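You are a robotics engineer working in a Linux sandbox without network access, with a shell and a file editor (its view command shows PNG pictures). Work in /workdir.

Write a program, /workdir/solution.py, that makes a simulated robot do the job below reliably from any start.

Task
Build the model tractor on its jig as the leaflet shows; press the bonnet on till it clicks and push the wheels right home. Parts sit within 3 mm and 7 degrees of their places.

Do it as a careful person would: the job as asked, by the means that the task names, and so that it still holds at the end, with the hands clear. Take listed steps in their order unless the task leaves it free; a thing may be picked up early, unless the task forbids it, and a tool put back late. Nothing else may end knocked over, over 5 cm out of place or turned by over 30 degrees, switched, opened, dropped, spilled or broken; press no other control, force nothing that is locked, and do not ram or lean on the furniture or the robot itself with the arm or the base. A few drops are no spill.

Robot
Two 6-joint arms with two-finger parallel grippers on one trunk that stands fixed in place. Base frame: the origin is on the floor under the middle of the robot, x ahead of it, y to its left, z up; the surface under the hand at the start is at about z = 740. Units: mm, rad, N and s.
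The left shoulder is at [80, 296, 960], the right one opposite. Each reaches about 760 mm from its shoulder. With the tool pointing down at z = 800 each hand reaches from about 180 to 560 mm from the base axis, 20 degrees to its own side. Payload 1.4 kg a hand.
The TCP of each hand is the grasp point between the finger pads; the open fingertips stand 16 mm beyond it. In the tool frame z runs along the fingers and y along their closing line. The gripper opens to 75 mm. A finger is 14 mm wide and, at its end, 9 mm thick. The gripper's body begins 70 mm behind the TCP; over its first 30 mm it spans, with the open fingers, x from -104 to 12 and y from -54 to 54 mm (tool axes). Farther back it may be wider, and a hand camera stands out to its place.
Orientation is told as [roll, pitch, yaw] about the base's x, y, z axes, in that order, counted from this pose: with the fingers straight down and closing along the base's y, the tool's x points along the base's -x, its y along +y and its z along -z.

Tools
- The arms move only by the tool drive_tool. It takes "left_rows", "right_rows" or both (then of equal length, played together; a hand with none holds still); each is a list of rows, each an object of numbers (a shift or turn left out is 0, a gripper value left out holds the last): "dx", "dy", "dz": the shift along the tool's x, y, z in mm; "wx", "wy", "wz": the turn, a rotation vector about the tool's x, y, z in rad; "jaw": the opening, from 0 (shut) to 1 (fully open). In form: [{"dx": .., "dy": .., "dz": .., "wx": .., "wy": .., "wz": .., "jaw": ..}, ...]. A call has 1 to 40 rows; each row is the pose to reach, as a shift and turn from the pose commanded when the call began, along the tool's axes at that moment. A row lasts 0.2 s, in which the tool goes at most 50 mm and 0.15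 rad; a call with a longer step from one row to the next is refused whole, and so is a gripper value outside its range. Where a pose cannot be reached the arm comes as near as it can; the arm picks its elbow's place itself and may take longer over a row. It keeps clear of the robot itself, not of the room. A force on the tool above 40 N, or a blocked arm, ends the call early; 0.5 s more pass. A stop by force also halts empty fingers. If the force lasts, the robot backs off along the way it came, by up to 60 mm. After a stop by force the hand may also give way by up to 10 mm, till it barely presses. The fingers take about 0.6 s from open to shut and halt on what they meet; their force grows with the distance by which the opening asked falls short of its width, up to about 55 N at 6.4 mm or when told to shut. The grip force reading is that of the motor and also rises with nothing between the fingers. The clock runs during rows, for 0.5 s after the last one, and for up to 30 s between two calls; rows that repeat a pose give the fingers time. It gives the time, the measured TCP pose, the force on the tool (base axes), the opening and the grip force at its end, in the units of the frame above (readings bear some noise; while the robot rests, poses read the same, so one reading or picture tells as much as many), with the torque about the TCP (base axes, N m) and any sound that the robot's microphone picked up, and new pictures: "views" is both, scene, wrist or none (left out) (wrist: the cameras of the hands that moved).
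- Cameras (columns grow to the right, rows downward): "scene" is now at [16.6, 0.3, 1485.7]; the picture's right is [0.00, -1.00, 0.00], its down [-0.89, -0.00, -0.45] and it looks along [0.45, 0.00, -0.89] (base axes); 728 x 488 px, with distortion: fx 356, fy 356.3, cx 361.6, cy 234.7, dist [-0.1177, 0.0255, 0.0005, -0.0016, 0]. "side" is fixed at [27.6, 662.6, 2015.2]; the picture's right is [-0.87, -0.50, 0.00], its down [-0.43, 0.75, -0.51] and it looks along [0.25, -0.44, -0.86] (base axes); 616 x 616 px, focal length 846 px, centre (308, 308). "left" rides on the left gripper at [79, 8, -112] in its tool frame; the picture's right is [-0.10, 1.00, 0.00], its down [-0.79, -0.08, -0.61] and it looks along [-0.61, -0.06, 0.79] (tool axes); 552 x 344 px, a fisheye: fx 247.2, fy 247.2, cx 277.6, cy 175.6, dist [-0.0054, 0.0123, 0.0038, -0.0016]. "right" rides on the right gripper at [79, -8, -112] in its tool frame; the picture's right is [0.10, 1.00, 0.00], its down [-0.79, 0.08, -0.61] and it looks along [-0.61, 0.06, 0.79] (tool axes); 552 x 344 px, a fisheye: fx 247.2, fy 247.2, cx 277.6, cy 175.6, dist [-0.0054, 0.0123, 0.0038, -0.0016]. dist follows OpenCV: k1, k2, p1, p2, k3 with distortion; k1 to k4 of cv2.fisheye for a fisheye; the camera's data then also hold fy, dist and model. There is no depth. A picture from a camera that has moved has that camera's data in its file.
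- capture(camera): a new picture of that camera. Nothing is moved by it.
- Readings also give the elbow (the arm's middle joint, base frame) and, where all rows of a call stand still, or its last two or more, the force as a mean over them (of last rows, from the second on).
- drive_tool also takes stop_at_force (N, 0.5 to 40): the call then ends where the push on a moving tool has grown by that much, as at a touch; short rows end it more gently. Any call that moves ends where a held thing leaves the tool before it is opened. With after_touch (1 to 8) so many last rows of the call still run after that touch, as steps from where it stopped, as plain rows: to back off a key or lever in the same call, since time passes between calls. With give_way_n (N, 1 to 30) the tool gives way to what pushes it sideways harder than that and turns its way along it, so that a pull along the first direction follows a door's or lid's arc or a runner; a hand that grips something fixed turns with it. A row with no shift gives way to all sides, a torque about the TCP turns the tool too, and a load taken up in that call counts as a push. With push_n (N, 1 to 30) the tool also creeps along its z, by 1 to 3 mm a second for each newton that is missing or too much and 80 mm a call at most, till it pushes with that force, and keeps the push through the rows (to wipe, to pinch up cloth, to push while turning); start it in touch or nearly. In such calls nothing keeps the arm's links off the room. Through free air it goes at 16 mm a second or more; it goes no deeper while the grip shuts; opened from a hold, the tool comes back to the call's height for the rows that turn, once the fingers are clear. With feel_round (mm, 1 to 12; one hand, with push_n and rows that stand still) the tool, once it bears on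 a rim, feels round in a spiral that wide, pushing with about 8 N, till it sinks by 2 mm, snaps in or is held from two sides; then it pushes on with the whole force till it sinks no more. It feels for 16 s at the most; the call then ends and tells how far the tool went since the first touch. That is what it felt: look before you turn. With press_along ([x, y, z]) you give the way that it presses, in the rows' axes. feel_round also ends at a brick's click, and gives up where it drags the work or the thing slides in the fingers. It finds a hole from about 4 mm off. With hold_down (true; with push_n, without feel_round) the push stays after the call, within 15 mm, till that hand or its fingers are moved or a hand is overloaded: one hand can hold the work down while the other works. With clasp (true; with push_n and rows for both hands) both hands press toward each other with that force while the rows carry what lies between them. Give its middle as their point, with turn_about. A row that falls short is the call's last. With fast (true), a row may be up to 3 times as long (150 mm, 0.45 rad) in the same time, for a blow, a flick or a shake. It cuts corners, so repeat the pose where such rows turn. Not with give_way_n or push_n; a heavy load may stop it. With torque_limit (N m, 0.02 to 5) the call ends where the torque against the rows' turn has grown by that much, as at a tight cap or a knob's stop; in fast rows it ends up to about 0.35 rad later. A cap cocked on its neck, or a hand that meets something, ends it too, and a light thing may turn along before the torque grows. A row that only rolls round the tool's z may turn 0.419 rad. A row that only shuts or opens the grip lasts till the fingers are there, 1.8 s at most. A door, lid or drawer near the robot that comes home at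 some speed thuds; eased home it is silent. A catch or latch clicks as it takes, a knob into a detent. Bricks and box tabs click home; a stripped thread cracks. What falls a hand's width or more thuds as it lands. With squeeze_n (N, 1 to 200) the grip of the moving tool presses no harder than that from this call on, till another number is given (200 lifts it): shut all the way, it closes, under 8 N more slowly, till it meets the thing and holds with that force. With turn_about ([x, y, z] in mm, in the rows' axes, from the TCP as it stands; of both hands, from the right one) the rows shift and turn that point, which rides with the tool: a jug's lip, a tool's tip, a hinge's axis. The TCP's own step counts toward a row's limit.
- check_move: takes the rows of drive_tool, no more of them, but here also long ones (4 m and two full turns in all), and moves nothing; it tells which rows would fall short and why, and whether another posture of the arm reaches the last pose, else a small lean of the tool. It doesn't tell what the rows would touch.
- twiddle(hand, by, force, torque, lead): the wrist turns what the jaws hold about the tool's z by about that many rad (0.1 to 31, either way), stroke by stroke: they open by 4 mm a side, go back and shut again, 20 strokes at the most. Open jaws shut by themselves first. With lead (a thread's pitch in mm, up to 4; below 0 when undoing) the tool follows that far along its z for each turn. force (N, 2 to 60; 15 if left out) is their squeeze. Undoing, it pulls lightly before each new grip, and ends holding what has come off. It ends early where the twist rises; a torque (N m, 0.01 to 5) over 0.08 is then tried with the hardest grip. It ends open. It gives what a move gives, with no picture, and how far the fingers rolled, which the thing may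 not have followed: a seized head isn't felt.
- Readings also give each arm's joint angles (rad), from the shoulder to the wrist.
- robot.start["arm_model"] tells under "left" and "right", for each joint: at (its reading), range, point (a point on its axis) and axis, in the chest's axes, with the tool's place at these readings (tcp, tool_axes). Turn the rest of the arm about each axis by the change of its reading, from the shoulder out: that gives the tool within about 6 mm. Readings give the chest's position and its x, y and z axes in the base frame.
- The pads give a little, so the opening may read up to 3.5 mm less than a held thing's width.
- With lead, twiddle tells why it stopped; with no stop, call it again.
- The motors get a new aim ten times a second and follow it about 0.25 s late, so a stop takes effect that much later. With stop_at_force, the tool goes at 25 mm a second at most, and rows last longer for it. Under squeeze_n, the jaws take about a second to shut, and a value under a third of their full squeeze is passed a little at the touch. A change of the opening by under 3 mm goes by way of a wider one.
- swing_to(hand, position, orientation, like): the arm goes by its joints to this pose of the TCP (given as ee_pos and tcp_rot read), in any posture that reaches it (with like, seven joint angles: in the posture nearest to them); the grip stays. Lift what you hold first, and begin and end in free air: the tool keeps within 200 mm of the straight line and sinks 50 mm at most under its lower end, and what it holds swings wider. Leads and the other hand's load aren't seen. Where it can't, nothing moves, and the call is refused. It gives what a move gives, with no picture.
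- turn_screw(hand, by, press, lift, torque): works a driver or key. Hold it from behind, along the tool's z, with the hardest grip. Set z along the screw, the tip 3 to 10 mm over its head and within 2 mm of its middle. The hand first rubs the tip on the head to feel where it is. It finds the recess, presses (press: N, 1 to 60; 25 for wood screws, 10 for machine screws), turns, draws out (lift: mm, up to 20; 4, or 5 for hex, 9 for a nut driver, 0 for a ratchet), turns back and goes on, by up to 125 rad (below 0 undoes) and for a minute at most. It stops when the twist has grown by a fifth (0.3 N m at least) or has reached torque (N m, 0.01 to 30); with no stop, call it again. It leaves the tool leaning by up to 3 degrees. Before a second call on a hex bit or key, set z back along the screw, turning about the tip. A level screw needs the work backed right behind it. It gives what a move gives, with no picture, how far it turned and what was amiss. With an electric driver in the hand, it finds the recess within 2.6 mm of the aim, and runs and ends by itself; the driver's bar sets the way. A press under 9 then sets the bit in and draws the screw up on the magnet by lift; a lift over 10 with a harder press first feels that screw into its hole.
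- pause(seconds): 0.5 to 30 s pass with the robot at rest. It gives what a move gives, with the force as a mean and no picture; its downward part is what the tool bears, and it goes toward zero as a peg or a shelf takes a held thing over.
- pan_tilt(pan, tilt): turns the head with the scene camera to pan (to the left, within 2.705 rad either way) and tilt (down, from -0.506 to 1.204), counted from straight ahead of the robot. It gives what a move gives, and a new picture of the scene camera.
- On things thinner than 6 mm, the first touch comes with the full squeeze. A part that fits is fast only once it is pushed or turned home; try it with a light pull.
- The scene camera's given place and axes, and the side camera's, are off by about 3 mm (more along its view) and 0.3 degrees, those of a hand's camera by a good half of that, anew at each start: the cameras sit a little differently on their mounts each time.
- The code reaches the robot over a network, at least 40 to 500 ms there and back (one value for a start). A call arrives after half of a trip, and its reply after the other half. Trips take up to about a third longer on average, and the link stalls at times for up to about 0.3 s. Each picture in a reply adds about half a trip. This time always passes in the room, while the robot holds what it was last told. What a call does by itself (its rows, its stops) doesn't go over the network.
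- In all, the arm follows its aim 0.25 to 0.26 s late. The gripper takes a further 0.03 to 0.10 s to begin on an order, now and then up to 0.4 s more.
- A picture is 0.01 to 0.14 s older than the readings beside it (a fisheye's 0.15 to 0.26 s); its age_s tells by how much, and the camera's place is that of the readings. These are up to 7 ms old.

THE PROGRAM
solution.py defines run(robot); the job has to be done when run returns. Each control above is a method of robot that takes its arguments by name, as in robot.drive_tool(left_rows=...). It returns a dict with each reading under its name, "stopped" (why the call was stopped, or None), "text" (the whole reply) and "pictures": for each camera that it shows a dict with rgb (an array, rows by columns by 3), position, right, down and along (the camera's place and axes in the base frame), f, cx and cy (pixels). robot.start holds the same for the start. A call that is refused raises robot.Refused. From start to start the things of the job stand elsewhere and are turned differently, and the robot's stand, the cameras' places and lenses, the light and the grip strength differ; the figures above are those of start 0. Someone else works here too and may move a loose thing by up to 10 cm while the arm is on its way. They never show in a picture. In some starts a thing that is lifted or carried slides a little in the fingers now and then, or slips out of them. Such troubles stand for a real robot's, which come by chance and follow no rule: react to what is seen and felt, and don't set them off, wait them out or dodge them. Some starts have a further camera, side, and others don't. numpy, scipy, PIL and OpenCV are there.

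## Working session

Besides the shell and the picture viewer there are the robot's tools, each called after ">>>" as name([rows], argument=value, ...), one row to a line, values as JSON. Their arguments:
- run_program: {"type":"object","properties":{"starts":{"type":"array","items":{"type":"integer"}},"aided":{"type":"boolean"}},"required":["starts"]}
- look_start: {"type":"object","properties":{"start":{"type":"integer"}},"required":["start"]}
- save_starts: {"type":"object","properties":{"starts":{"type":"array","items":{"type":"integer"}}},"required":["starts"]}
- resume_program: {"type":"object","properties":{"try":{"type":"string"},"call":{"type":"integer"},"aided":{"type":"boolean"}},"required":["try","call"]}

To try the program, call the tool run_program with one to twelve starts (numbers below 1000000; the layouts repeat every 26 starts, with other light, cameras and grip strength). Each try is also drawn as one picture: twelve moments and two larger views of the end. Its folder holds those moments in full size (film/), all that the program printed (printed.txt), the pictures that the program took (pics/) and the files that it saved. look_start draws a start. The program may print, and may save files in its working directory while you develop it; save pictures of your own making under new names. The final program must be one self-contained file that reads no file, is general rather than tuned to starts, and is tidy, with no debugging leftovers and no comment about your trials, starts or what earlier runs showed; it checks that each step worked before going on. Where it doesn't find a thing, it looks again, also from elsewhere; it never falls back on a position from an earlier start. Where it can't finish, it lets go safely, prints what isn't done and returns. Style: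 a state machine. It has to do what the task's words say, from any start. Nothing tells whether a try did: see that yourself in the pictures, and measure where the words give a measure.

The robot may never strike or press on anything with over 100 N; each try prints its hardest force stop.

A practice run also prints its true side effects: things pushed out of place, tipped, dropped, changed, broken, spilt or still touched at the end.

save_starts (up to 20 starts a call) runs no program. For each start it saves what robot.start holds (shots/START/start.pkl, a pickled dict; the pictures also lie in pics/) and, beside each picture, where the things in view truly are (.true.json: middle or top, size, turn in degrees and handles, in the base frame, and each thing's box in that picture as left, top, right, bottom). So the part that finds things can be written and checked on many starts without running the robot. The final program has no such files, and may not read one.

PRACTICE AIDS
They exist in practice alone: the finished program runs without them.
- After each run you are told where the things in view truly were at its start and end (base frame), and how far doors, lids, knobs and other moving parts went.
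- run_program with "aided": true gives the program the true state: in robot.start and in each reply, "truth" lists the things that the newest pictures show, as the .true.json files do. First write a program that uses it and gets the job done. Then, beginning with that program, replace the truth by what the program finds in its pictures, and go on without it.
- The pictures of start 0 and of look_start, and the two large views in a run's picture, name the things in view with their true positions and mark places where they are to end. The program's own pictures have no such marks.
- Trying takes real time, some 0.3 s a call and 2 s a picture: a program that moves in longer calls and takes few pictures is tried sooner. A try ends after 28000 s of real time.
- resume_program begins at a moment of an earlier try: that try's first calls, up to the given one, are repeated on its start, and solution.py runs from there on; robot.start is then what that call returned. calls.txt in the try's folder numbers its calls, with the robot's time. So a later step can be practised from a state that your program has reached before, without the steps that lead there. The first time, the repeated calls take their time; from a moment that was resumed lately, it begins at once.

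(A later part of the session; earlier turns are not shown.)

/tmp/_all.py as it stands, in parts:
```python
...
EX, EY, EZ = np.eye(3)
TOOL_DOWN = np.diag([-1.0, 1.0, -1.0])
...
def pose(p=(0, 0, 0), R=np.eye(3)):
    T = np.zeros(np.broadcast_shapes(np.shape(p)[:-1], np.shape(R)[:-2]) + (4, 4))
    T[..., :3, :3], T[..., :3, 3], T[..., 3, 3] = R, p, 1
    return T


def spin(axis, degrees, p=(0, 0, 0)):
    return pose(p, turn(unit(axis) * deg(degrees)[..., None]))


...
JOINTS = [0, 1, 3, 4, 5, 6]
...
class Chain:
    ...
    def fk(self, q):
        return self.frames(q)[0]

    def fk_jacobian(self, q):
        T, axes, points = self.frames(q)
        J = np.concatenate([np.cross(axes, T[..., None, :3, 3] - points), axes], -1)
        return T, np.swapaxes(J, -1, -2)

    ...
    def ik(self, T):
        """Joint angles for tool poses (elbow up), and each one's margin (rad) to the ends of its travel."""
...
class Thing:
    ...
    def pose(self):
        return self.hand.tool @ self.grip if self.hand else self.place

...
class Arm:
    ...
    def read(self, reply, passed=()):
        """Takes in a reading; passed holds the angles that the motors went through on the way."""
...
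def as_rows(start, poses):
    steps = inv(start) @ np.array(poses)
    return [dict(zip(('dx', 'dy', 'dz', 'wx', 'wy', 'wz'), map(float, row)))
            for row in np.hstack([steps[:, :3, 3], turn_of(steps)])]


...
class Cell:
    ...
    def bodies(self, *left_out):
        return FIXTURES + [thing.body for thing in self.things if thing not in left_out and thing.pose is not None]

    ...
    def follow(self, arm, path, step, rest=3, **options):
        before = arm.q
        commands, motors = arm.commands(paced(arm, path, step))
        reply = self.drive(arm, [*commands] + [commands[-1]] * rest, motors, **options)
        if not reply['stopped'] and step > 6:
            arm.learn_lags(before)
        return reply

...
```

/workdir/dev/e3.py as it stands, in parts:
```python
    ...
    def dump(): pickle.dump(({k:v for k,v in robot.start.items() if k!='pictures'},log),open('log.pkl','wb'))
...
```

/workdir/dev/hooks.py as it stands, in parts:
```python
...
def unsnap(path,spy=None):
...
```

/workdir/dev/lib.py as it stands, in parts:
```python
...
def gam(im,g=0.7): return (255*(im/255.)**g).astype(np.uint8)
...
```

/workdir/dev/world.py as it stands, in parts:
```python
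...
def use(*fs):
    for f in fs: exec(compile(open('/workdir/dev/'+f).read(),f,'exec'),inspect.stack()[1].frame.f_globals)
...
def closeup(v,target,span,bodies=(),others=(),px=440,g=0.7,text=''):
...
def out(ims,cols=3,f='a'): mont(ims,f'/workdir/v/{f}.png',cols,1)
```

```bash
cd /workdir; cat src/70_plan.py; cat dev/hooks.py dev/e6.py dev/x.py dev/world.py dev/mk.py mont.py
```

```text
# ----------------------------------------------------------------------------------------------
# Grasps, and the order of grasps that takes a part from where it is to its slot
# ----------------------------------------------------------------------------------------------
def slot(kind, place, way_out=EZ, depth=6.0, on='chassis'):
    """Where a part belongs in the frame of what it sits on, the way that it comes out, and how deep it goes in."""
    return SimpleNamespace(kind=kind, place=place, way_out=np.asarray(way_out, float), depth=depth, on=on)


SLOTS = [
    slot('engine', pose((0, 39.8, 45.4)), depth=5.2),
    slot('radiator', pose((0, 80.9, 45.4)), depth=6.1),
    slot('bonnet', pose((0, 44.5, 70.5)), depth=15),
    slot('exhaust', pose((0, 17.1, 22.0)), depth=9.6, on='bonnet'),
    slot('seat', pose((0, -56, 63.3)), depth=9.3),
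    slot('steering wheel', pose((0, -16, 93.7)), depth=11.5),
    *[slot('mudguard', spin(EZ, 90 - 90 * s, (28 * s, -55, 58.4)), depth=10.2) for s in (1, -1)],
    *[slot('front wheel', pose((41 * s, 70, 31.7)), s * EX, 15.6) for s in (1, -1)],
    *[slot('rear wheel', pose((47.5 * s, -55, 49.7)), s * EX, 23.4) for s in (1, -1)],
]


def turns_about(axis, count):
    return spin(axis, np.arange(count) * 360 / count)


def wheel_turns():
    return np.concatenate([turns_about(EX, 24), turns_about(EX, 24) @ spin(EZ, 180)])


SYMMETRIES = {'engine': turns_about(EZ, 2), 'radiator': turns_about(EZ, 2), 'exhaust': turns_about(EZ, 24),
              'steering wheel': turns_about(EZ, 24), 'front wheel': wheel_turns(), 'rear wheel': wheel_turns()}

# Where the pads may meet a part: the point between them, the closing line, the width, and a price.
PINCHES = {
    'engine': [((0, 0, 16), EX, 21.8, 0), ((0, 10, 16), EX, 21.8, 0.3), ((0, 0, 14), EY, 47.6, 0.2)],
    'radiator': [((0, 0, 29), EX, 23.8, 0), ((0, 0, 31), EY, 11.7, 0.2), ((0, 0, 20), EX, 23.8, 0.2)],
    'bonnet': [((0, y, 11), EX, 36.2, abs(y) / 50) for y in (0, -18, 18)],
    'exhaust': [((0, 0, 27), EX, 11.6, 0)],
    'seat': [((0, -7, 23), EX, 27.1, 0), ((0, -11.5, 31), EY, 4.8, 0.8), ((0, -1, 19), EY, 25.4, 1.0)],
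    'steering wheel': [((0, 0, 9.7), EX, 34.5, 0)],
    'mudguard': [((7.4, 0, 28), EY, 63.8, 0), ((7.4, 0, 35), EX, 18.4, 0.2), ((10, 0, 39.2), EZ, 2.6, 0.2),
                 ((0, 0, 12), EX, 3.6, 0.3)],
    'front wheel': [((0, 0, 0), EY, 46.2, 0), ((0, 0, 16), EX, 11.9, 0.2)],
    'rear wheel': [((0, 0, 32), EX, 20.5, 0)],
}
BACK_OFF = 30.0
LIFT = 25.0


def symmetries(kind):
    return SYMMETRIES.get(kind, pose()[None])


def open_for(width):
    return np.minimum(width + 14, FULL_OPENING)


@lru_cache
def grasps(kind):
    """Tool poses in the part's frame that hold it, with their widths and prices."""
    rows = []
    for point, line, width, price in PINCHES[kind]:
        for fingers in swung(line, deg(np.arange(0, 360, 10)), np.roll(line, 1)):
            for y in (line, -line):
                R = np.stack([np.cross(y, fingers), y, fingers], 1)
                rows += [(pose(point - depth * fingers, R), width, price + extra) for depth, extra in ((6, 0), (11, 0.4))]
    tools, widths, prices = map(np.array, zip(*rows))
    good = Obstacles([(SHAPES[kind], pose())]).distance(hand_bodies(tools, open_for(widths)), 6.0) > 3
    return SimpleNamespace(tools=tools[good], widths=widths[good], prices=prices[good])


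def backed(tools, distance=BACK_OFF):
    return tools @ pose(-distance * EZ)


def shortfall(value, good, least):
    return np.where(value < least, np.inf, (np.maximum(good - value, 0) / (good - least)) ** 2)


class Choices:
    """What some grasps cost an arm with a part at one place, for each turn that leaves the part as it is.

    The prices begin as lower bounds; the room round the hand is checked only for grasps that are asked about."""

    def __init__(self, cell, arm, thing, place, way_out, some, overshoot=8.0):
        self.cell, self.arm, self.way_out, self.obstacles = cell, arm, way_out, Obstacles(cell.bodies(thing))
        self.places = place @ symmetries(thing.kind)
        self.tools, self.openings = self.places[:, None] @ some.tools, open_for(some.widths)
        self.links, margin = arm.chain.ik(cell.board @ self.tools)
        self.prices, good = np.full(margin.shape, np.inf), np.nonzero(margin > 0.07)
        tools = self.tools[good]
        if len(tools):
            passed = np.stack([backed(tools), shifted(tools, way_out), shifted(tools, -overshoot * unit(way_out))])
            margin = np.minimum(margin[good], arm.chain.ik(cell.board @ passed)[1].min(0))
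            ground = ground_distance(corners(hand_bodies(tools, self.openings[good[1]], FINGER, PALM))).min(-1)
            self.prices[good] = shortfall(margin, 0.2, 0.07) + shortfall(ground, 3.0, -0.5)
        self.exact = np.isinf(self.prices)

    @property
    def least(self):
        return self.prices.min(0)

    def best_place(self, grasp):
        return self.places[self.prices[:, grasp].argmin()]

    def check(self, which):
        """Makes the least price of these grasps exact; tells whether any was not."""
        turns = self.prices[:, which].argmin(0)
        turns, which = (index[~self.exact[turns, which]] for index in (turns, which))
        if len(which) == 0:
            return False
        tools, openings, extra = self.tools[turns, which], self.openings[which], np.zeros(len(which))
        whole = corners(hand_bodies(tools, openings) + self.arm.limbs(self.links[turns, which]))
        extra += shortfall(furniture_distance(whole, self.cell.board).min(-1), 20, 6)
        for passed in (tools, backed(tools, BACK_OFF / 2), backed(tools), shifted(tools, self.way_out)):
            good = np.isfinite(extra)
            extra[good] += shortfall(self.obstacles.distance(hand_bodies(passed[good], openings[good]), 6.0), 6.0, 0.5) / 2
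        self.prices[turns, which] += extra
        self.exact[turns, which] = True
        return True


def cheapest(prices, choices, count=1):
    """The grasps whose prices, with those of all the choices, are least; and these sums."""
    while True:
        total = prices + sum(choice.least for choice in choices)
        order = np.argsort(total)[:np.isfinite(total).sum()]
        if all(choice.exact[choice.prices[:, order[:count]].argmin(0), order[:count]].all() for choice in choices):
            return order[:count], total[order[:count]]
        for choice in choices:
            choice.check(order[:count + 30])


class Planner:
    def __init__(self, cell):
        self.cell = cell

    def slot_pose(self, slot):
        base = next(thing for thing in self.cell.things if thing.kind == slot.on).pose
        return base @ slot.place, base[:3, :3] @ slot.way_out

    def fitting(self, arm, thing, slot, some):
        place, way_out = self.slot_pose(slot)
        return Choices(self.cell, arm, thing, place, way_out * (slot.depth + 15), some, overshoot=20)

    def picking(self, arm, thing, place, some):
        return Choices(self.cell, arm, thing, place, EZ * LIFT, some)
# ---- development hooks (never in the final file) ----
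import pickle, glob, os, time, json
np.set_printoptions(precision=1, suppress=True, linewidth=170)
NAMES={'engine block':'engine','radiator':'radiator','exhaust stack':'exhaust','steering wheel':'steering wheel','tractor seat':'seat','mudguard':'mudguard','big rear wheel':'rear wheel','small front wheel':'front wheel','bonnet':'bonnet','tractor chassis':'chassis'}
CENTRE={'bonnet':(0,0,16),'seat':(0,-0.8,19),'mudguard':(7,0,20.2),'engine':(0,0,15),'radiator':(0,0,20),'steering wheel':(0,0,6),'exhaust':(0,0,26),'front wheel':(0,0,0),'rear wheel':(0,0,0),'chassis':(0,0,66)}
def from_truth(t,B):
    kind=NAMES[t['name']]; R=spin(EZ,t['yaw']+90)
    if t.get('tilt',0)>45:
        if kind in('mudguard','engine'): R=R@spin(EY,-90 if abs(t['tilt']-90)<20 or kind=='engine' else 60)
        if kind=='radiator': R=R@spin(EX,90)
        if kind=='seat': R=R@spin(EX,69)
    return kind,pose(np.array(t['centre'])-B[:3,3])@R@pose(-np.array(CENTRE[kind],float))
_files={}
class Spy:
    def __init__(self,robot,count=0): self.__dict__.update(robot=robot,count=count,start=robot.start,Refused=robot.Refused,last=robot.start,truth=robot.start.get('truth'),file=None)
    def __getattr__(self,name):
        f=getattr(self.robot,name)
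        def call(**k):
            self.count+=1; r=f(**k); self.last=r
            if r.get('truth'): self.truth=r['truth']
            for cam,p in (r.get('pictures') or {}).items():
                fs=sorted(glob.glob(f'pics/*_{cam}.png'),key=lambda f:int(f[5:].split('_')[0]))
                if fs: _files[id(p['rgb'])]=(p['rgb'],os.path.abspath(fs[-1])); self.file=fs[-1]
            for key in list(_files)[:-80]: del _files[key]
            return r
        return call
def _shapes():
    d={k:v for k,v in globals().items() if isinstance(v,Shape)}; d.update({'S'+k:v for k,v in SHAPES.items()}); d.update({'F%d'%i:f[0] for i,f in enumerate(FIXTURES)}); d.update({'slot%d'%i:s for i,s in enumerate(SLOTS)}); return d
def snap(name,obj,spy):
    ids={id(v):k for k,v in _shapes().items()}
    class P(pickle.Pickler):
        def persistent_id(self,o):
            if o is spy: return ('robot',)
            if isinstance(o,type) and globals().get(o.__name__) is o and o.__module__==Shape.__module__: return ('class',o.__name__)
            if id(o) in ids: return ('shape',ids[id(o)])
            if isinstance(o,np.ndarray) and id(o) in _files: return ('rgb',_files[id(o)][1])
    with open(f'snap_{spy.count:04d}_{name}.pkl'.replace(' ',''),'wb') as f: P(f).dump(obj)
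def unsnap(path,spy=None):
    sh=_shapes()
    class U(pickle.Unpickler):
        def persistent_load(self,k):
            if k[0]=='robot': return spy
            if k[0]=='class': return globals()[k[1]]
            if k[0]=='shape': return sh[k[1]]
            rgb=cv2.imread(k[1])[:,:,::-1].copy(); _files[id(rgb)]=(rgb,k[1]); return rgb
    path=sorted(glob.glob(path))[-1]
    if spy: spy.count=int(os.path.basename(path).split('_')[1])
    return U(open(path,'rb')).load()
def show(T,ref=None):
    d=gap(np.eye(4),T if ref is None else inv(ref)@T); return '(%.1f %.1f %.1f|%.1f %.1f %.1f)'%(*d[:3],*np.degrees(d[3:]))
def first(text): return ' | '.join(l for l in text.split('\n') if not l.startswith(('left_','right_','t:','chest','head')) and 'joints allow' not in l)
def held_prior(a):
    R=np.kron(np.eye(2),a.tool[:3,:3]); return R@leeway((2,0.6,2),(0.25,3,0.25))@R.T
class X:
    def __init__(s,robot):
        s.robot=robot; s.cell=c=Cell(robot); s.p=Planner(c)
        ex=[t for t in robot.start['truth'] if t['name']=='exhaust stack'][0]['centre']; c.set_board(pose((ex[0]-55,ex[1]-160,750))); s.B=c.board
        for a in c.arms: c.follow(a,[a.home],35)
        c.look_from_head()
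        for t in robot.truth:
            if t['name'] in NAMES and 'chassis' not in t['name']: c.things.append(Thing(*from_truth(t,c.board)))
        for a in c.arms:
            for i,p in enumerate([(-60,230,0),(100,230,0),(0,70,50),(-60,0,30),(60,0,30),(0,-55,60)]):
                p=np.array(p)*[1,a.sign if i<2 else 1,1.]
                v=c.look_at([a],p+box(pm(20),pm(20),(0,20),'')[0][0],[],lambda d:2*(d[:,2]+1)+c.random.random(len(d)),200,270)
                if v.trust<1: print('no fix',i)
                if i==0:
                    sh=Shape(both_sides(moved(FINGER.solids,pose((0,a.opening/2,0))),1),2); v=View({**robot.last['pictures'][a.side]},a.mount,[])
                    f=fit_edges(sh,pose(),[v],[(PALM,pose())],leeway(1.7,0.2),(4,3,2,1.5,1.2,1,1)); print('mount',show(f.pose),'%.2f'%f.share)
                    a.mount=inv(f.pose)@a.mount
            c.park(a)
        for t in c.things:
            f=fit_edges(t.shape,t.place,c.views,c.bodies(t),leeway((2,2,0.5),(1,1,3))); print(t.kind,show(f.pose,t.place),'%.2f'%f.share); t.place=f.pose
    def truth(s,kind):
        s.cell.look_from_head(); return [(np.array(t['centre'])-s.B[:3,3],t['yaw'],t.get('tilt')) for t in s.robot.truth if NAMES.get(t['name'])==kind]
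    def pick(s,sl):
        c=s.cell; g=grasps(sl.kind); best=None
        for th in [t for t in c.things if t.kind==sl.kind and not t.slot]:
            for a in c.arms:
                pk,gp=s.p.picking(a,th,th.place,g),s.p.fitting(a,th,sl,g); i,tot=cheapest(g.prices,[gp,pk])
                if len(i) and (best is None or tot[0]<best[0]): best=(tot[0],a,th,i[0],pk.best_place(i[0]))
        _,a,th,i,th.place=best; G=g.tools[i]; w=g.widths[i]; c.park(c.other(a))
        print('PICK',sl.kind,a.side,'price %.1f'%best[0],'w',w,'fingers',(th.place@G)[:3,2])
        c.travel(a,a.links_for(backed(th.place@G))[0],open_for(w)); v=c.look(a)
        f=fit_edges(th.shape,th.place,[v],c.bodies(th),leeway(0.7,1)); print(' refit',show(f.pose,th.place),'%.2f'%f.share); th.place=f.pose
        c.slide(a,th.place@G,rest=4); print(' at',show(a.tool,th.place@G))
        r=c.set_jaws(a,0); v=c.look(a); grip=inv(a.tool)@th.place
        H=grip@G; w3=np.cross(H[:3,1],EY); H=nudged(H,np.r_[0,-H[1,3],0,w3]); th.grip=H@inv(G); th.hand=a
        print(' width',a.opening,r[a.side+'_grip_force'],first(r['text']))
        r=c.slide(a,shifted(a.tool,EZ*LIFT)); print(' lifted',a.opening,first(r['text'])); s.w=w
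        return a,th
    def measure(s,a,th,pts):
        c=s.cell; own=c.look(a); d0=unit(pts.mean(0)-own.eye)
        v=c.look_at([c.other(a)],pts,c.bodies(th),lambda d:2*np.abs(d@d0)+1.5*np.abs(d@s.way)**2,170,330)
        f=fit_edges(th.shape,th.pose,[own,v],c.bodies(th),held_prior(a)); print(' inhand',show(f.pose,th.pose),'%.2f'%f.share,np.sqrt(np.diag(f.doubt))[:3]*10,s.robot.file); th.grip=inv(a.tool)@f.pose
        f=fit_edges(CHASSIS,c.chassis.place,[own,v],c.bodies(c.chassis),leeway(1,1)); print(' chassis',show(f.pose),'%.2f'%f.share); c.chassis.place=f.pose
    def goal(s,a,th,sl):
        place=s.p.slot_pose(sl)[0]@symmetries(th.kind); return place[apart(place,th.pose)[1].argmin()]
    def hover(s,a,th,sl):
        c=s.cell; gp=s.p.fitting(a,th,sl,SimpleNamespace(tools=inv(th.grip)[None],widths=np.array([s.w]))); cheapest(np.zeros(1),[gp]); print(' fit price',gp.least)
        place=gp.best_place(0); s.way=way=s.p.slot_pose(sl)[1]
        c.travel(a,a.links_for(shifted(place,way*(sl.depth+18))@inv(th.grip))[0])
        skin=apply(th.pose,th.shape.skin); low=skin[np.argsort(skin@way)[:len(skin)//2]]
        s.measure(a,th,low[::len(low)//25])
        c.slide(a,shifted(s.goal(a,th,sl),way*(sl.depth+2))@inv(th.grip),4,rest=4); s.status(a,th,sl,'hover')
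    def status(s,a,th,sl,tag):
        c=s.cell; vs=[c.look(b) for b in c.arms]; f=fit_edges(th.shape,th.pose,vs,c.bodies(th),held_prior(a) if th.hand else leeway(2,4)); g=s.goal(a,th,sl)
        print(' '+tag,'by arm',show(th.pose,g),'seen',show(f.pose,g),'%.2f'%f.share,s.robot.file)
        if th.hand: th.grip=inv(a.tool)@f.pose
        else: th.place=f.pose
        f=fit_edges(CHASSIS,c.chassis.place,vs,c.bodies(c.chassis),leeway(1,1)); print('   chassis',show(f.pose)); c.chassis.place=f.pose
    def resync(s,a):
        r=s.cell.drive(a,[shifted(a.command,s.way*10)],stop_at_force=0.5); print(' resync',r['stopped'],first(r['text']),r[a.side+'_force'])
    def feel(s,a,th,sl,push=8,wide=4):
        c=s.cell; t0=s.robot.last.get('t',0); r=c.drive(a,[a.command]*3,push_n=push,feel_round=wide,press_along=(-s.way@a.tool[:3,:3]).tolist()); print(' FEEL',r['t'],first(r['text']),r[a.side+'_force'],show(th.pose,s.goal(a,th,sl)))
        r=c.drive(a,[a.command]*2); print(' then',r[a.side+'_force']); s.status(a,th,sl,'felt')
    def release(s,a,th,sl):
        c=s.cell; th.place=s.goal(a,th,sl); th.hand=None; th.slot=sl; c.set_jaws(a,open_for(s.w)); s.resync(a); c.slide(a,backed(a.tool)); s.status(a,th,sl,'free'); print(' truth',s.truth(th.kind))
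def run(robot):
    robot=Spy(robot); x=unsnap('/workdir/runs/012_start19/snap_*survey.pkl',robot)
    for sl in SLOTS[:3]:
        a,th=x.pick(sl); x.hover(a,th,sl); snap('hover',(x,a,th),robot); x.feel(a,th,sl); snap('felt',(x,a,th),robot)
        if sl.kind=='bonnet': break
        x.release(a,th,sl); snap('done',x,robot)
exec(open('/workdir/dev/lib.py').read())
import inspect
def use(*fs):
    for f in fs: exec(compile(open('/workdir/dev/'+f).read(),f,'exec'),inspect.stack()[1].frame.f_globals)
use('hooks.py')
def fake_cell(s):
    st=pickle.load(open(f'/workdir/shots/{s}/start.pkl','rb')); c=Cell(SimpleNamespace(start=st)); B=board_true(s); c.set_board(B)
    for a in c.arms: a.q=a.home.copy()
    for t in truths(s%26):
        if t['name'] in NAMES and 'chassis' not in t['name']: c.things.append(Thing(*from_truth(t,B)))
    return c
def closeup(v,target,span,bodies=(),others=(),px=440,g=0.7,text=''):
    z=np.asarray(target,float)-v.eye; dist=norm(z); z=unit(z); x=unit(np.cross(z,EZ if z[2]>-0.97 else EX)); R=np.stack([x,np.cross(z,x),z],1); f=px*dist/span; q=(np.arange(px)-px/2+0.5)/f
    uv=v.lens.project(np.stack([*np.meshgrid(q,q),np.ones((px,px))],-1)@R.T@v.cam[:3,:3]).astype(np.float32)
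    im=gam(cv2.remap(v.rgb,uv,None,cv2.INTER_LANCZOS4)[:,:,::-1].copy(),g)
    for k,(sh,T) in enumerate(bodies):
        E=sh.edges; eye=apply(inv(T),v.eye); d=E.p-eye; a,b=(E.n1*unit(d)).sum(1),(E.n2*unit(d)).sum(1)
        i=np.nonzero((a*b<0)|(E.sharp&(np.maximum(a,b)<-0.12)))[0]; i=i[v.sees(apply(T,E.p[i]),[o for o in others if o[0] is not sh])]; i=i[sh.hits(eye,unit(d[i]))[0]>size(d[i])-0.8]
        cc=(apply(T,E.p[i])-v.eye)@R
        for p in cc[:,:2]/cc[:,2:]*f+px/2-0.5: cv2.circle(im,(int(p[0]*8),int(p[1]*8)),7,[(0,255,0),(255,0,255),(0,255,255),(255,128,0)][k%4],-1,cv2.LINE_AA,3)
    cv2.putText(im,text or '%.0f'%dist,(5,15),0,0.45,(0,255,255)); return im
def out(ims,cols=3,f='a'): mont(ims,f'/workdir/v/{f}.png',cols,1)
"""usage: mk.py [exp.py]  -> writes solution.py from src/*.py (+ the experiment, which overrides run)"""
import glob,sys
src='\n\n'.join(open(f).read().rstrip('\n')+'\n' for f in sorted(glob.glob('/workdir/src/*.py')))
for f in sys.argv[1:]: src+='\n\n'+open(f).read()
compile(src,'solution.py','exec')
open('/workdir/solution.py','w').write(src); print(len(src.splitlines()),'lines')
import sys,cv2,numpy as np
def mont(files,out,cols=2,s=1.5,crop=None,rot=False):
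    ims=[]
    for f in files:
        im=cv2.imread(f) if isinstance(f,str) else f
        if crop: im=im[crop[1]:crop[3],crop[0]:crop[2]]
        if rot: im=im[::-1,::-1]
        im=cv2.resize(im,None,fx=s,fy=s,interpolation=cv2.INTER_CUBIC) if s!=1 else im.copy()
        if isinstance(f,str): cv2.putText(im,f.split('/')[-1][:-4],(5,15),0,0.5,(0,255,255),1)
        ims.append(im)
    h=max(i.shape[0] for i in ims); w=max(i.shape[1] for i in ims)
    ims=[cv2.copyMakeBorder(i,0,h-i.shape[0],0,w-i.shape[1],0) for i in ims]
    while len(ims)%cols: ims.append(np.zeros_like(ims[0]))
    cv2.imwrite(out,np.vstack([np.hstack(ims[i:i+cols]) for i in range(0,len(ims),cols)]))
if __name__=='__main__':
    import glob
    d=sys.argv[1]; cols=int(sys.argv[2]); s=float(sys.argv[3])
    crop=None; a=sys.argv[4:]
    if ',' in a[0]: crop=[int(x) for x in a[0].split(',')]; a=a[1:]
    mont([sorted(glob.glob(f'{d}/pics/{x.zfill(3)}*.png'))[0] for x in a],'v/a.png',cols,s,crop)
```

```bash
cd /workdir; cat dev/lib.py; cat runs/014_start19/printed.txt; cat runs/014_start19/calls.txt | tail -45 | cut -c1-200; ls runs/014_start19 runs/014_start19/pics
```

```text
import glob, json, pickle, os, sys, time
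_src = ''.join(open(f).read() + '\n\n' for f in sorted(glob.glob('/workdir/src/*.py')))
open('/tmp/_all.py','w').write(_src)
exec(compile(_src, '/tmp/_all.py', 'exec'))
sys.path.insert(0,'/workdir')
from mont import mont
norm=lambda v:float(np.linalg.norm(v))
np.set_printoptions(precision=2, suppress=True, linewidth=170)
def loadpic(f):
    f=f[:-4] if f.endswith('.png') else f
    d=json.load(open(f+'.json')); d['rgb']=cv2.imread(f+'.png')[:,:,::-1].copy()
    for k in ('position','right','down','along'): d[k]=np.array(d[k])
    return d
def campose(d):
    R=np.stack([d['right'],d['down'],d['along']],1); u,s,vt=np.linalg.svd(R)
    return pose(d['position'],u@vt)
def save(f,rgb): cv2.imwrite(f,np.clip(rgb,0,255).astype(np.uint8)[:,:,::-1] if rgb.ndim==3 else np.clip(rgb,0,255).astype(np.uint8))
def truths(s):
    th={}
    for f in glob.glob(f'/workdir/shots/{s}/pics/*.true.json'):
        for t in json.load(open(f))['things']: th[(t['name'],tuple(t['centre']))]=t
    return list(th.values())
def board_true(s):
    ex=[t for t in truths(s%26) if t['name']=='exhaust stack'][0]['centre']
    return pose((ex[0]-55,ex[1]-160,750))
def plot(series,w=900,h=220,title=''):
    im=np.full((h,w,3),255,np.uint8); al=np.concatenate([np.asarray(s,float) for s in series]); lo,hi=al.min(),al.max()+1e-9
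    cols=[(255,0,0),(0,0,255),(0,150,0),(200,0,200),(0,160,160),(120,120,0)]
    if lo<0<hi: y=int(h-10-(0-lo)/(hi-lo)*(h-20)); cv2.line(im,(0,y),(w,y),(200,200,200))
    for s,c in zip(series,cols):
        p=np.stack([np.linspace(10,w-10,len(s)),h-10-(np.asarray(s)-lo)/(hi-lo)*(h-20)],1).astype(np.int32)
        cv2.polylines(im,[p],False,c,1)
        for q in p: cv2.circle(im,tuple(map(int,q)),2,c,-1)
    cv2.putText(im,f'{title} [{lo:.3g},{hi:.3g}]',(5,15),0,0.5,(0,0,0)); return im
def scatter(sets,w=450,h=260,title=''):
    im=np.full((h,w,3),255,np.uint8); al=np.concatenate([np.asarray(s,float) for s in sets]); lo,hi=al.min(0),al.max(0)+1e-9
    f=lambda p:(int(10+(p[0]-lo[0])/(hi[0]-lo[0])*(w-20)),int(h-10-(p[1]-lo[1])/(hi[1]-lo[1])*(h-20)))
    for x in range(-100,101,10): cv2.line(im,f((x,lo[1])),f((x,hi[1])),(225,225,225) if x else (150,150,150))
    for y in range(-100,101,5): cv2.line(im,f((lo[0],y)),f((hi[0],y)),(225,225,225) if y else (150,150,150))
    for s,c in zip(sets,[(255,0,0),(0,0,255),(0,150,0),(200,0,200),(0,160,160),(120,120,0)]):
        for p in s: cv2.circle(im,f(p),2,c,-1)
    cv2.putText(im,f'{title} {lo.round(0)} {hi.round(0)}',(5,15),0,0.45,(0,0,0)); return im
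def lastrun(s): return sorted(glob.glob(f'/workdir/runs/*_start{s}'),key=lambda f:int(os.path.basename(f).split('_')[0]))[-1]
def survey(files=('survey1.pkl',)):
    V=[]
    for fn in files:
        for (s,side),(st,B,C,D) in pickle.load(open('/workdir/dev/'+fn,'rb')).items():
            for x in D: V.append(dict(s=s,side=side,f=x['f'],T=x['T'],H=x['H'],r=x['r']))
    return V
def pin(v,target,size,px=500,up=None):
    """pinhole close-up toward target (board frame), 'size' mm across; returns image and projector"""
    d=loadpic(v['f']); L=Lens(d); T=v['T']; z=np.asarray(target,float)-T[:3,3]; dist=norm(z); z=unit(z)
    up=np.asarray(up if up is not None else (EZ if z[2]>-0.93 else EX),float); x=unit(np.cross(z,up)); y=np.cross(z,x)
    R=np.stack([x,y,z],1); f=px*dist/size; g=(np.arange(px)-px/2+0.5)/f
    rays=np.stack([*np.meshgrid(g,g),np.ones((px,px))],-1)@R.T@T[:3,:3]
    uv=L.project(rays).astype(np.float32); im=cv2.remap(d['rgb'],uv[...,0],uv[...,1],cv2.INTER_LANCZOS4)[:,:,::-1].copy()
    def proj(p):
        c=(np.asarray(p,float)-T[:3,3])@R; return c[...,:2]/c[...,2:]*f+px/2-0.5
    return im,proj
def seen(v,p,margin=25):
    L=v.get('L') or v.setdefault('L',Lens(loadpic(v['f']))); uv=L.project(apply(inv(v['T']),p))
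    if not(margin<uv[1]<260 and np.hypot(uv[0]-277,uv[1]-175)<270-margin): return False
    return uv[1]<145-margin*0.6 or (225+margin<uv[0]<335-margin and uv[1]<240)  or (abs(uv[0]-280)>170)
def gam(im,g=0.7): return (255*(im/255.)**g).astype(np.uint8)
def best(p,n,vs,minang=25):
    p=np.asarray(p,float)
    c=sorted([v for v in vs if seen(v,p)],key=lambda v:norm(v['T'][:3,3]-p)); o=[]
    for v in c:
        if all(np.degrees(np.arccos(min(1,unit(v['T'][:3,3]-p)@unit(w['T'][:3,3]-p))))>minang for w in o): o.append(v)
    return o[:n]
def tri(prs,pts,px,cols,x0=(0,0,50)):
    from scipy.optimize import least_squares
    f=lambda X:np.concatenate([prs[int(v//px)*cols+int(u//px)](X)-[u%px,v%px] for u,v in pts])
    r=least_squares(f,x0); return r.x.round(1),round(float(np.abs(r.fun).max()),1)
PICK engine left price 0.2 w 21.8 fingers [ 0.2 -0.1 -1. ]
 refit (0.0 0.1 0.2|-0.9 -1.1 -0.3) 0.64
 at (1.2 0.1 0.4|0.1 0.1 -0.1)
 width 20.3 56.9 
 lifted 20.3 
 fit price [0.1]
 inhand (-1.6 1.0 0.1|2.2 -0.2 0.1) 0.49 [1.3 2.4 1.7] pics/060_right.png
 chassis (0.2 0.3 0.3|0.3 -0.0 0.0) 0.76
 hover by arm (-1.6 -1.6 17.3|-0.6 -0.3 -0.2) seen (-0.1 -2.6 13.6|-1.5 -0.4 -0.4) 0.70 pics/063_right.png
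   chassis (0.2 0.3 0.1|0.3 -0.1 0.0)
 FEEL 176.7 the left tool went since the first touch: [1.2, -1.0, -2.5] [4.5, -4.9, 9.8] (4.4 -6.1 10.3|-8.1 -5.0 -0.9)
 then [3.9, -4.0, 10.0]
 felt by arm (2.7 -6.3 11.4|-8.7 -4.9 -0.9) seen (3.1 -6.6 11.4|-9.1 -5.0 -0.9) 0.70 pics/068_right.png
   chassis (0.7 0.0 0.3|0.2 -0.1 0.2)
 resync stopped in row 1 (left hand): the force on the tool changed by as much as was asked; the commanded pose now lies on the row's line, as far along as the tool got stopped in row 1 (left hand): the force on the tool changed by as much as was asked; the commanded pose now lies on the row's line, as far along as the tool got [-0.8, 0.0, 2.0]
 free by arm (0.0 0.0 0.0|0.0 0.0 0.0) seen (-1.4 -2.9 2.1|-4.3 3.9 -0.8) 0.69 pics/073_right.png
   chassis (0.3 0.1 0.2|0.3 -0.2 -0.3)
 truth [(array([ 1., 37., 64.]), 89.0, 8)]
Traceback (most recent call last):
  File "solution.py", line 1508, in run
    a,th=x.pick(sl); x.hover(a,th,sl); snap('hover',(x,a,th),robot); x.feel(a,th,sl); snap('felt',(x,a,th),robot)
         ~~~~~~^^^^
  File "solution.py", line 1466, in pick
    _,a,th,i,th.place=best; G=g.tools[i]; w=g.widths[i]; c.park(c.other(a))
                                                         ~~~~~~^^^^^^^^^^^^
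  File "solution.py", line 1168, in park
    self.travel(arm, arm.home)
    ~~~~~~~~~~~^^^^^^^^^^^^^^^
  File "solution.py", line 1151, in travel
    raise Setback(f'the {arm.side} hand has no clear way')
<run_path>.Setback: the right hand has no clear way
12 38.1 s capture
13 45.9 s drive_tool
14 46.1 s capture
15 50.5 s drive_tool
16 50.6 s capture
17 59.7 s drive_tool
18 61.2 s drive_tool
19 65.8 s drive_tool
20 66.0 s capture
21 78.7 s drive_tool
22 80.0 s drive_tool
23 80.2 s capture
24 89.8 s drive_tool
25 89.9 s capture
26 96.2 s drive_tool
27 96.3 s capture
28 104.4 s drive_tool
29 104.5 s capture
30 109.2 s drive_tool
31 109.4 s capture
32 118.6 s drive_tool
33 118.7 s drive_tool
34 125.4 s drive_tool
35 125.6 s capture
36 128.6 s drive_tool
37 129.7 s drive_tool
38 129.8 s capture
39 132.4 s drive_tool
40 138.7 s drive_tool
41 138.8 s capture
42 153.5 s drive_tool
43 153.7 s capture
44 157.5 s drive_tool
45 157.7 s capture
46 158.0 s capture
47 176.7 s drive_tool
48 177.8 s drive_tool
49 177.9 s capture
50 178.2 s capture
51 180.0 s drive_tool
52 181.4 s drive_tool
53 184.1 s drive_tool
54 184.3 s capture
55 184.6 s capture
56 185.6 s capture
runs/014_start19:
calls.txt
film
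film.png
pics
printed.txt
snap_0046_hover.pkl
snap_0050_felt.pkl
snap_0056_done.pkl
solution.py

runs/014_start19/pics:
050_left.json
050_left.png
053_left.json
053_left.png
057_left.json
057_left.png
060_right.json
060_right.png
062_left.json
062_left.png
063_right.json
063_right.png
067_left.json
067_left.png
068_right.json
068_right.png
072_left.json
072_left.png
073_right.json
073_right.png
074_scene.json
074_scene.png
```

View /workdir/start0/pics/000_scene.png

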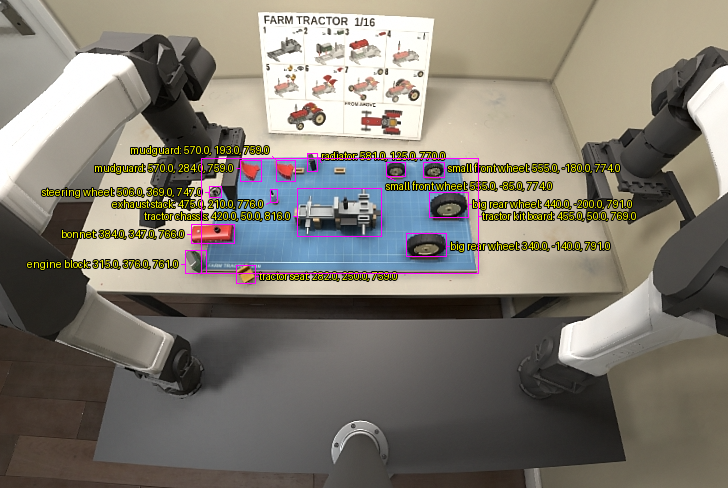

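View /workdir/start0/pics/000_side.png

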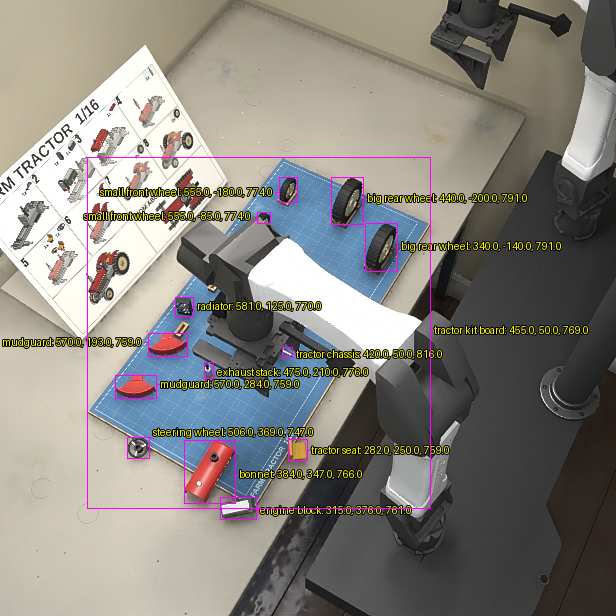

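```bash
cd /workdir; cat > dev/t.py <<'E'
exec(open('/workdir/dev/world.py').read()); use('e6.py')
x,a,th=unsnap('/workdir/runs/014_start19/snap_0046_hover.pkl')
c=x.cell
vs=c.views[-4:]
for v in vs: print(v.arm.side,v.eye,v.trust)
ims=[]
for v in vs[-3:]:
    ims.append(gam(v.rgb[:,:,::-1].copy()))
out(ims,2,'b')
ims=[]
for v in vs[-2:]:
    ims.append(closeup(v,th.pose[:3,3]+[0,0,10],110))
    ims.append(closeup(v,th.pose[:3,3]+[0,0,10],110,[th.body,c.chassis.body]+v.robot[:2],c.bodies()))
out(ims,2)
E
python3 dev/t.py
```

```text
left [  6.  140.4 188.3] 1.0
right [-213.2  -57.9  177.4] 1.0
left [  7.2 142.1 178.3] 1.0
right [-213.3  -57.5  177.5] 1.0
```

View /workdir/v/a.png

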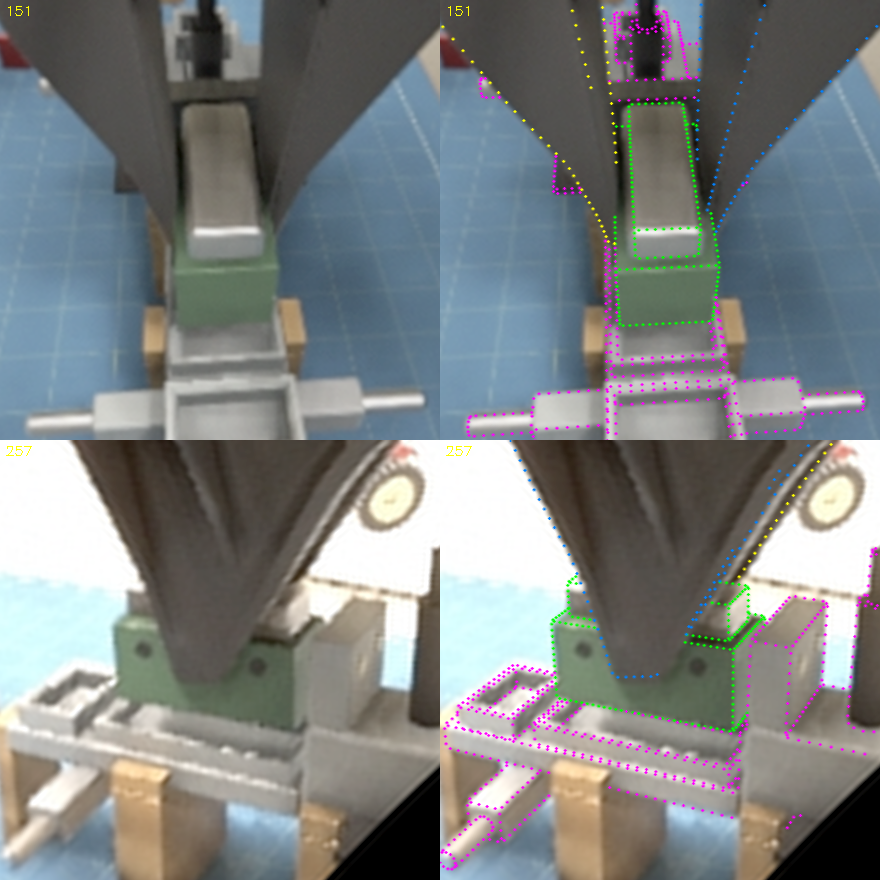

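View /workdir/v/b.png

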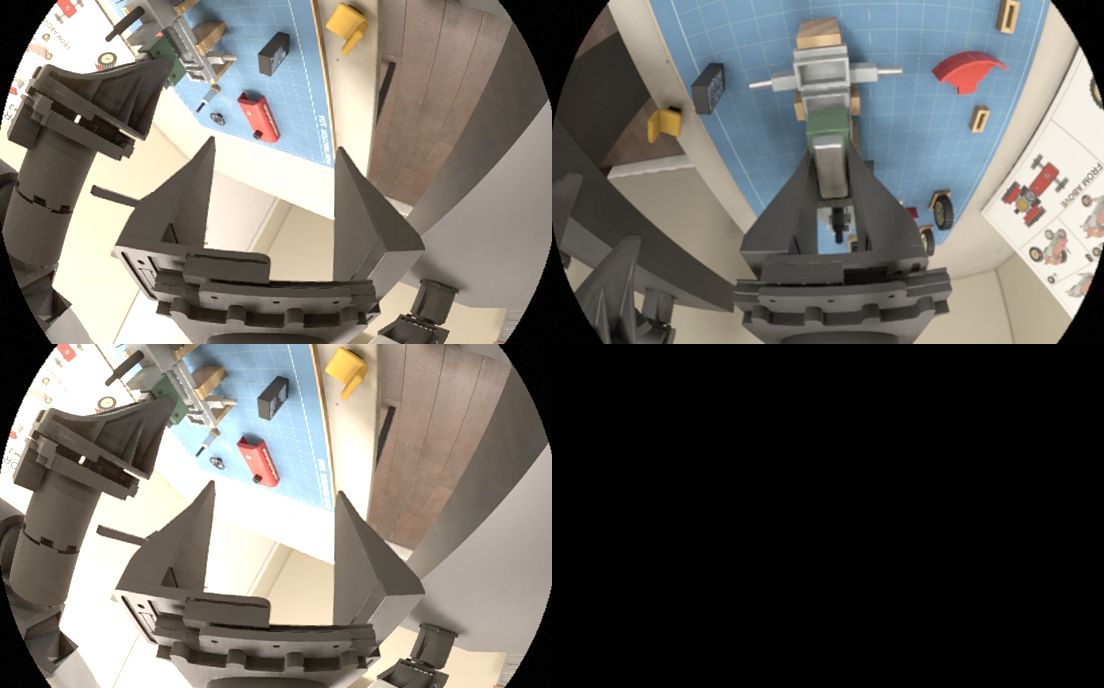

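```bash
cd /workdir; cat > dev/x.py <<'E'
def run(robot):
    c=Cell(robot); log=[]; rng=np.random.default_rng(int(abs(robot.start['left_ee_pos'][0])*1000))
    D=Arm.FRICTION
    def go(cmds,tag,extra):
        q0=[a.q.copy() for a in c.arms]; c0=[a.chain.ik(a.command)[0] for a in c.arms]
        r=robot.drive_tool(**{a.side+'_rows':as_rows(a.command,a.chain.fk(q)) for a,q in zip(c.arms,cmds)})
        if r['stopped']: print(r['stopped'])
        for i,(a,q) in enumerate(zip(c.arms,cmds)):
            a.command=a.chain.fk(q[-1]); a.read(r)
            log.append(dict(tag=tag,side=a.side,q0=q0[i],c0=c0[i],cmds=q,q=a.q.copy(),ja=np.array(r[a.side+'_joint angles'])[JOINTS],w=np.r_[r[a.side+'_force'],r[a.side+'_moment']],J=a.chain.fk_jacobian(a.q)[1],x=extra[i],t=r['t']))
    for a in c.arms:
        T=pose((rng.uniform(380,470),a.sign*rng.uniform(150,200),rng.uniform(890,910)),(spin(EY,-rng.uniform(5,30))@spin(EZ,rng.uniform(-20,20)))[:3,:3]@TOOL_DOWN)
        q,m=a.chain.ik(T); print(m); c.follow(a,[q],30); a.base=q
    for k in range(40):
        cm=[];ex=[]
        for a in c.arms:
            s=np.where(rng.random(6)<0.5+(a.base-a.q)*15,1,-1); A=s*rng.uniform(0.8,2.6,6); mid=a.q+Arm.SAG
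            cm.append(np.array([mid,mid+A*D,mid,mid])); ex.append(A)
        go(cm,'pulse',ex)
    for k in range(24):
        per=[1,2][k%2]; a0=[[1.6,2.0,2.6],[1.3,1.6,2.0]][k%2][k//2%3]; cm=[]; ex=[]
        for a in c.arms:
            goal=a.base+rng.uniform(-1,1,6)*0.006; n=20; amp=np.repeat(np.linspace(a0,0.8,n//per)*(-1)**np.arange(n//per),per)
            amp[0]*=0.6
            cm.append(goal+Arm.SAG+np.r_[amp,0,0][:,None]*D); ex.append((per,a0,goal))
        try: go(cm,'dither',ex)
        except robot.Refused as e: print(per,a0,str(e)[:100])
    pickle.dump(log,open('log.pkl','wb'))
E
python3 dev/mk.py dev/hooks.py dev/x.py
```

```text
1462 lines
```

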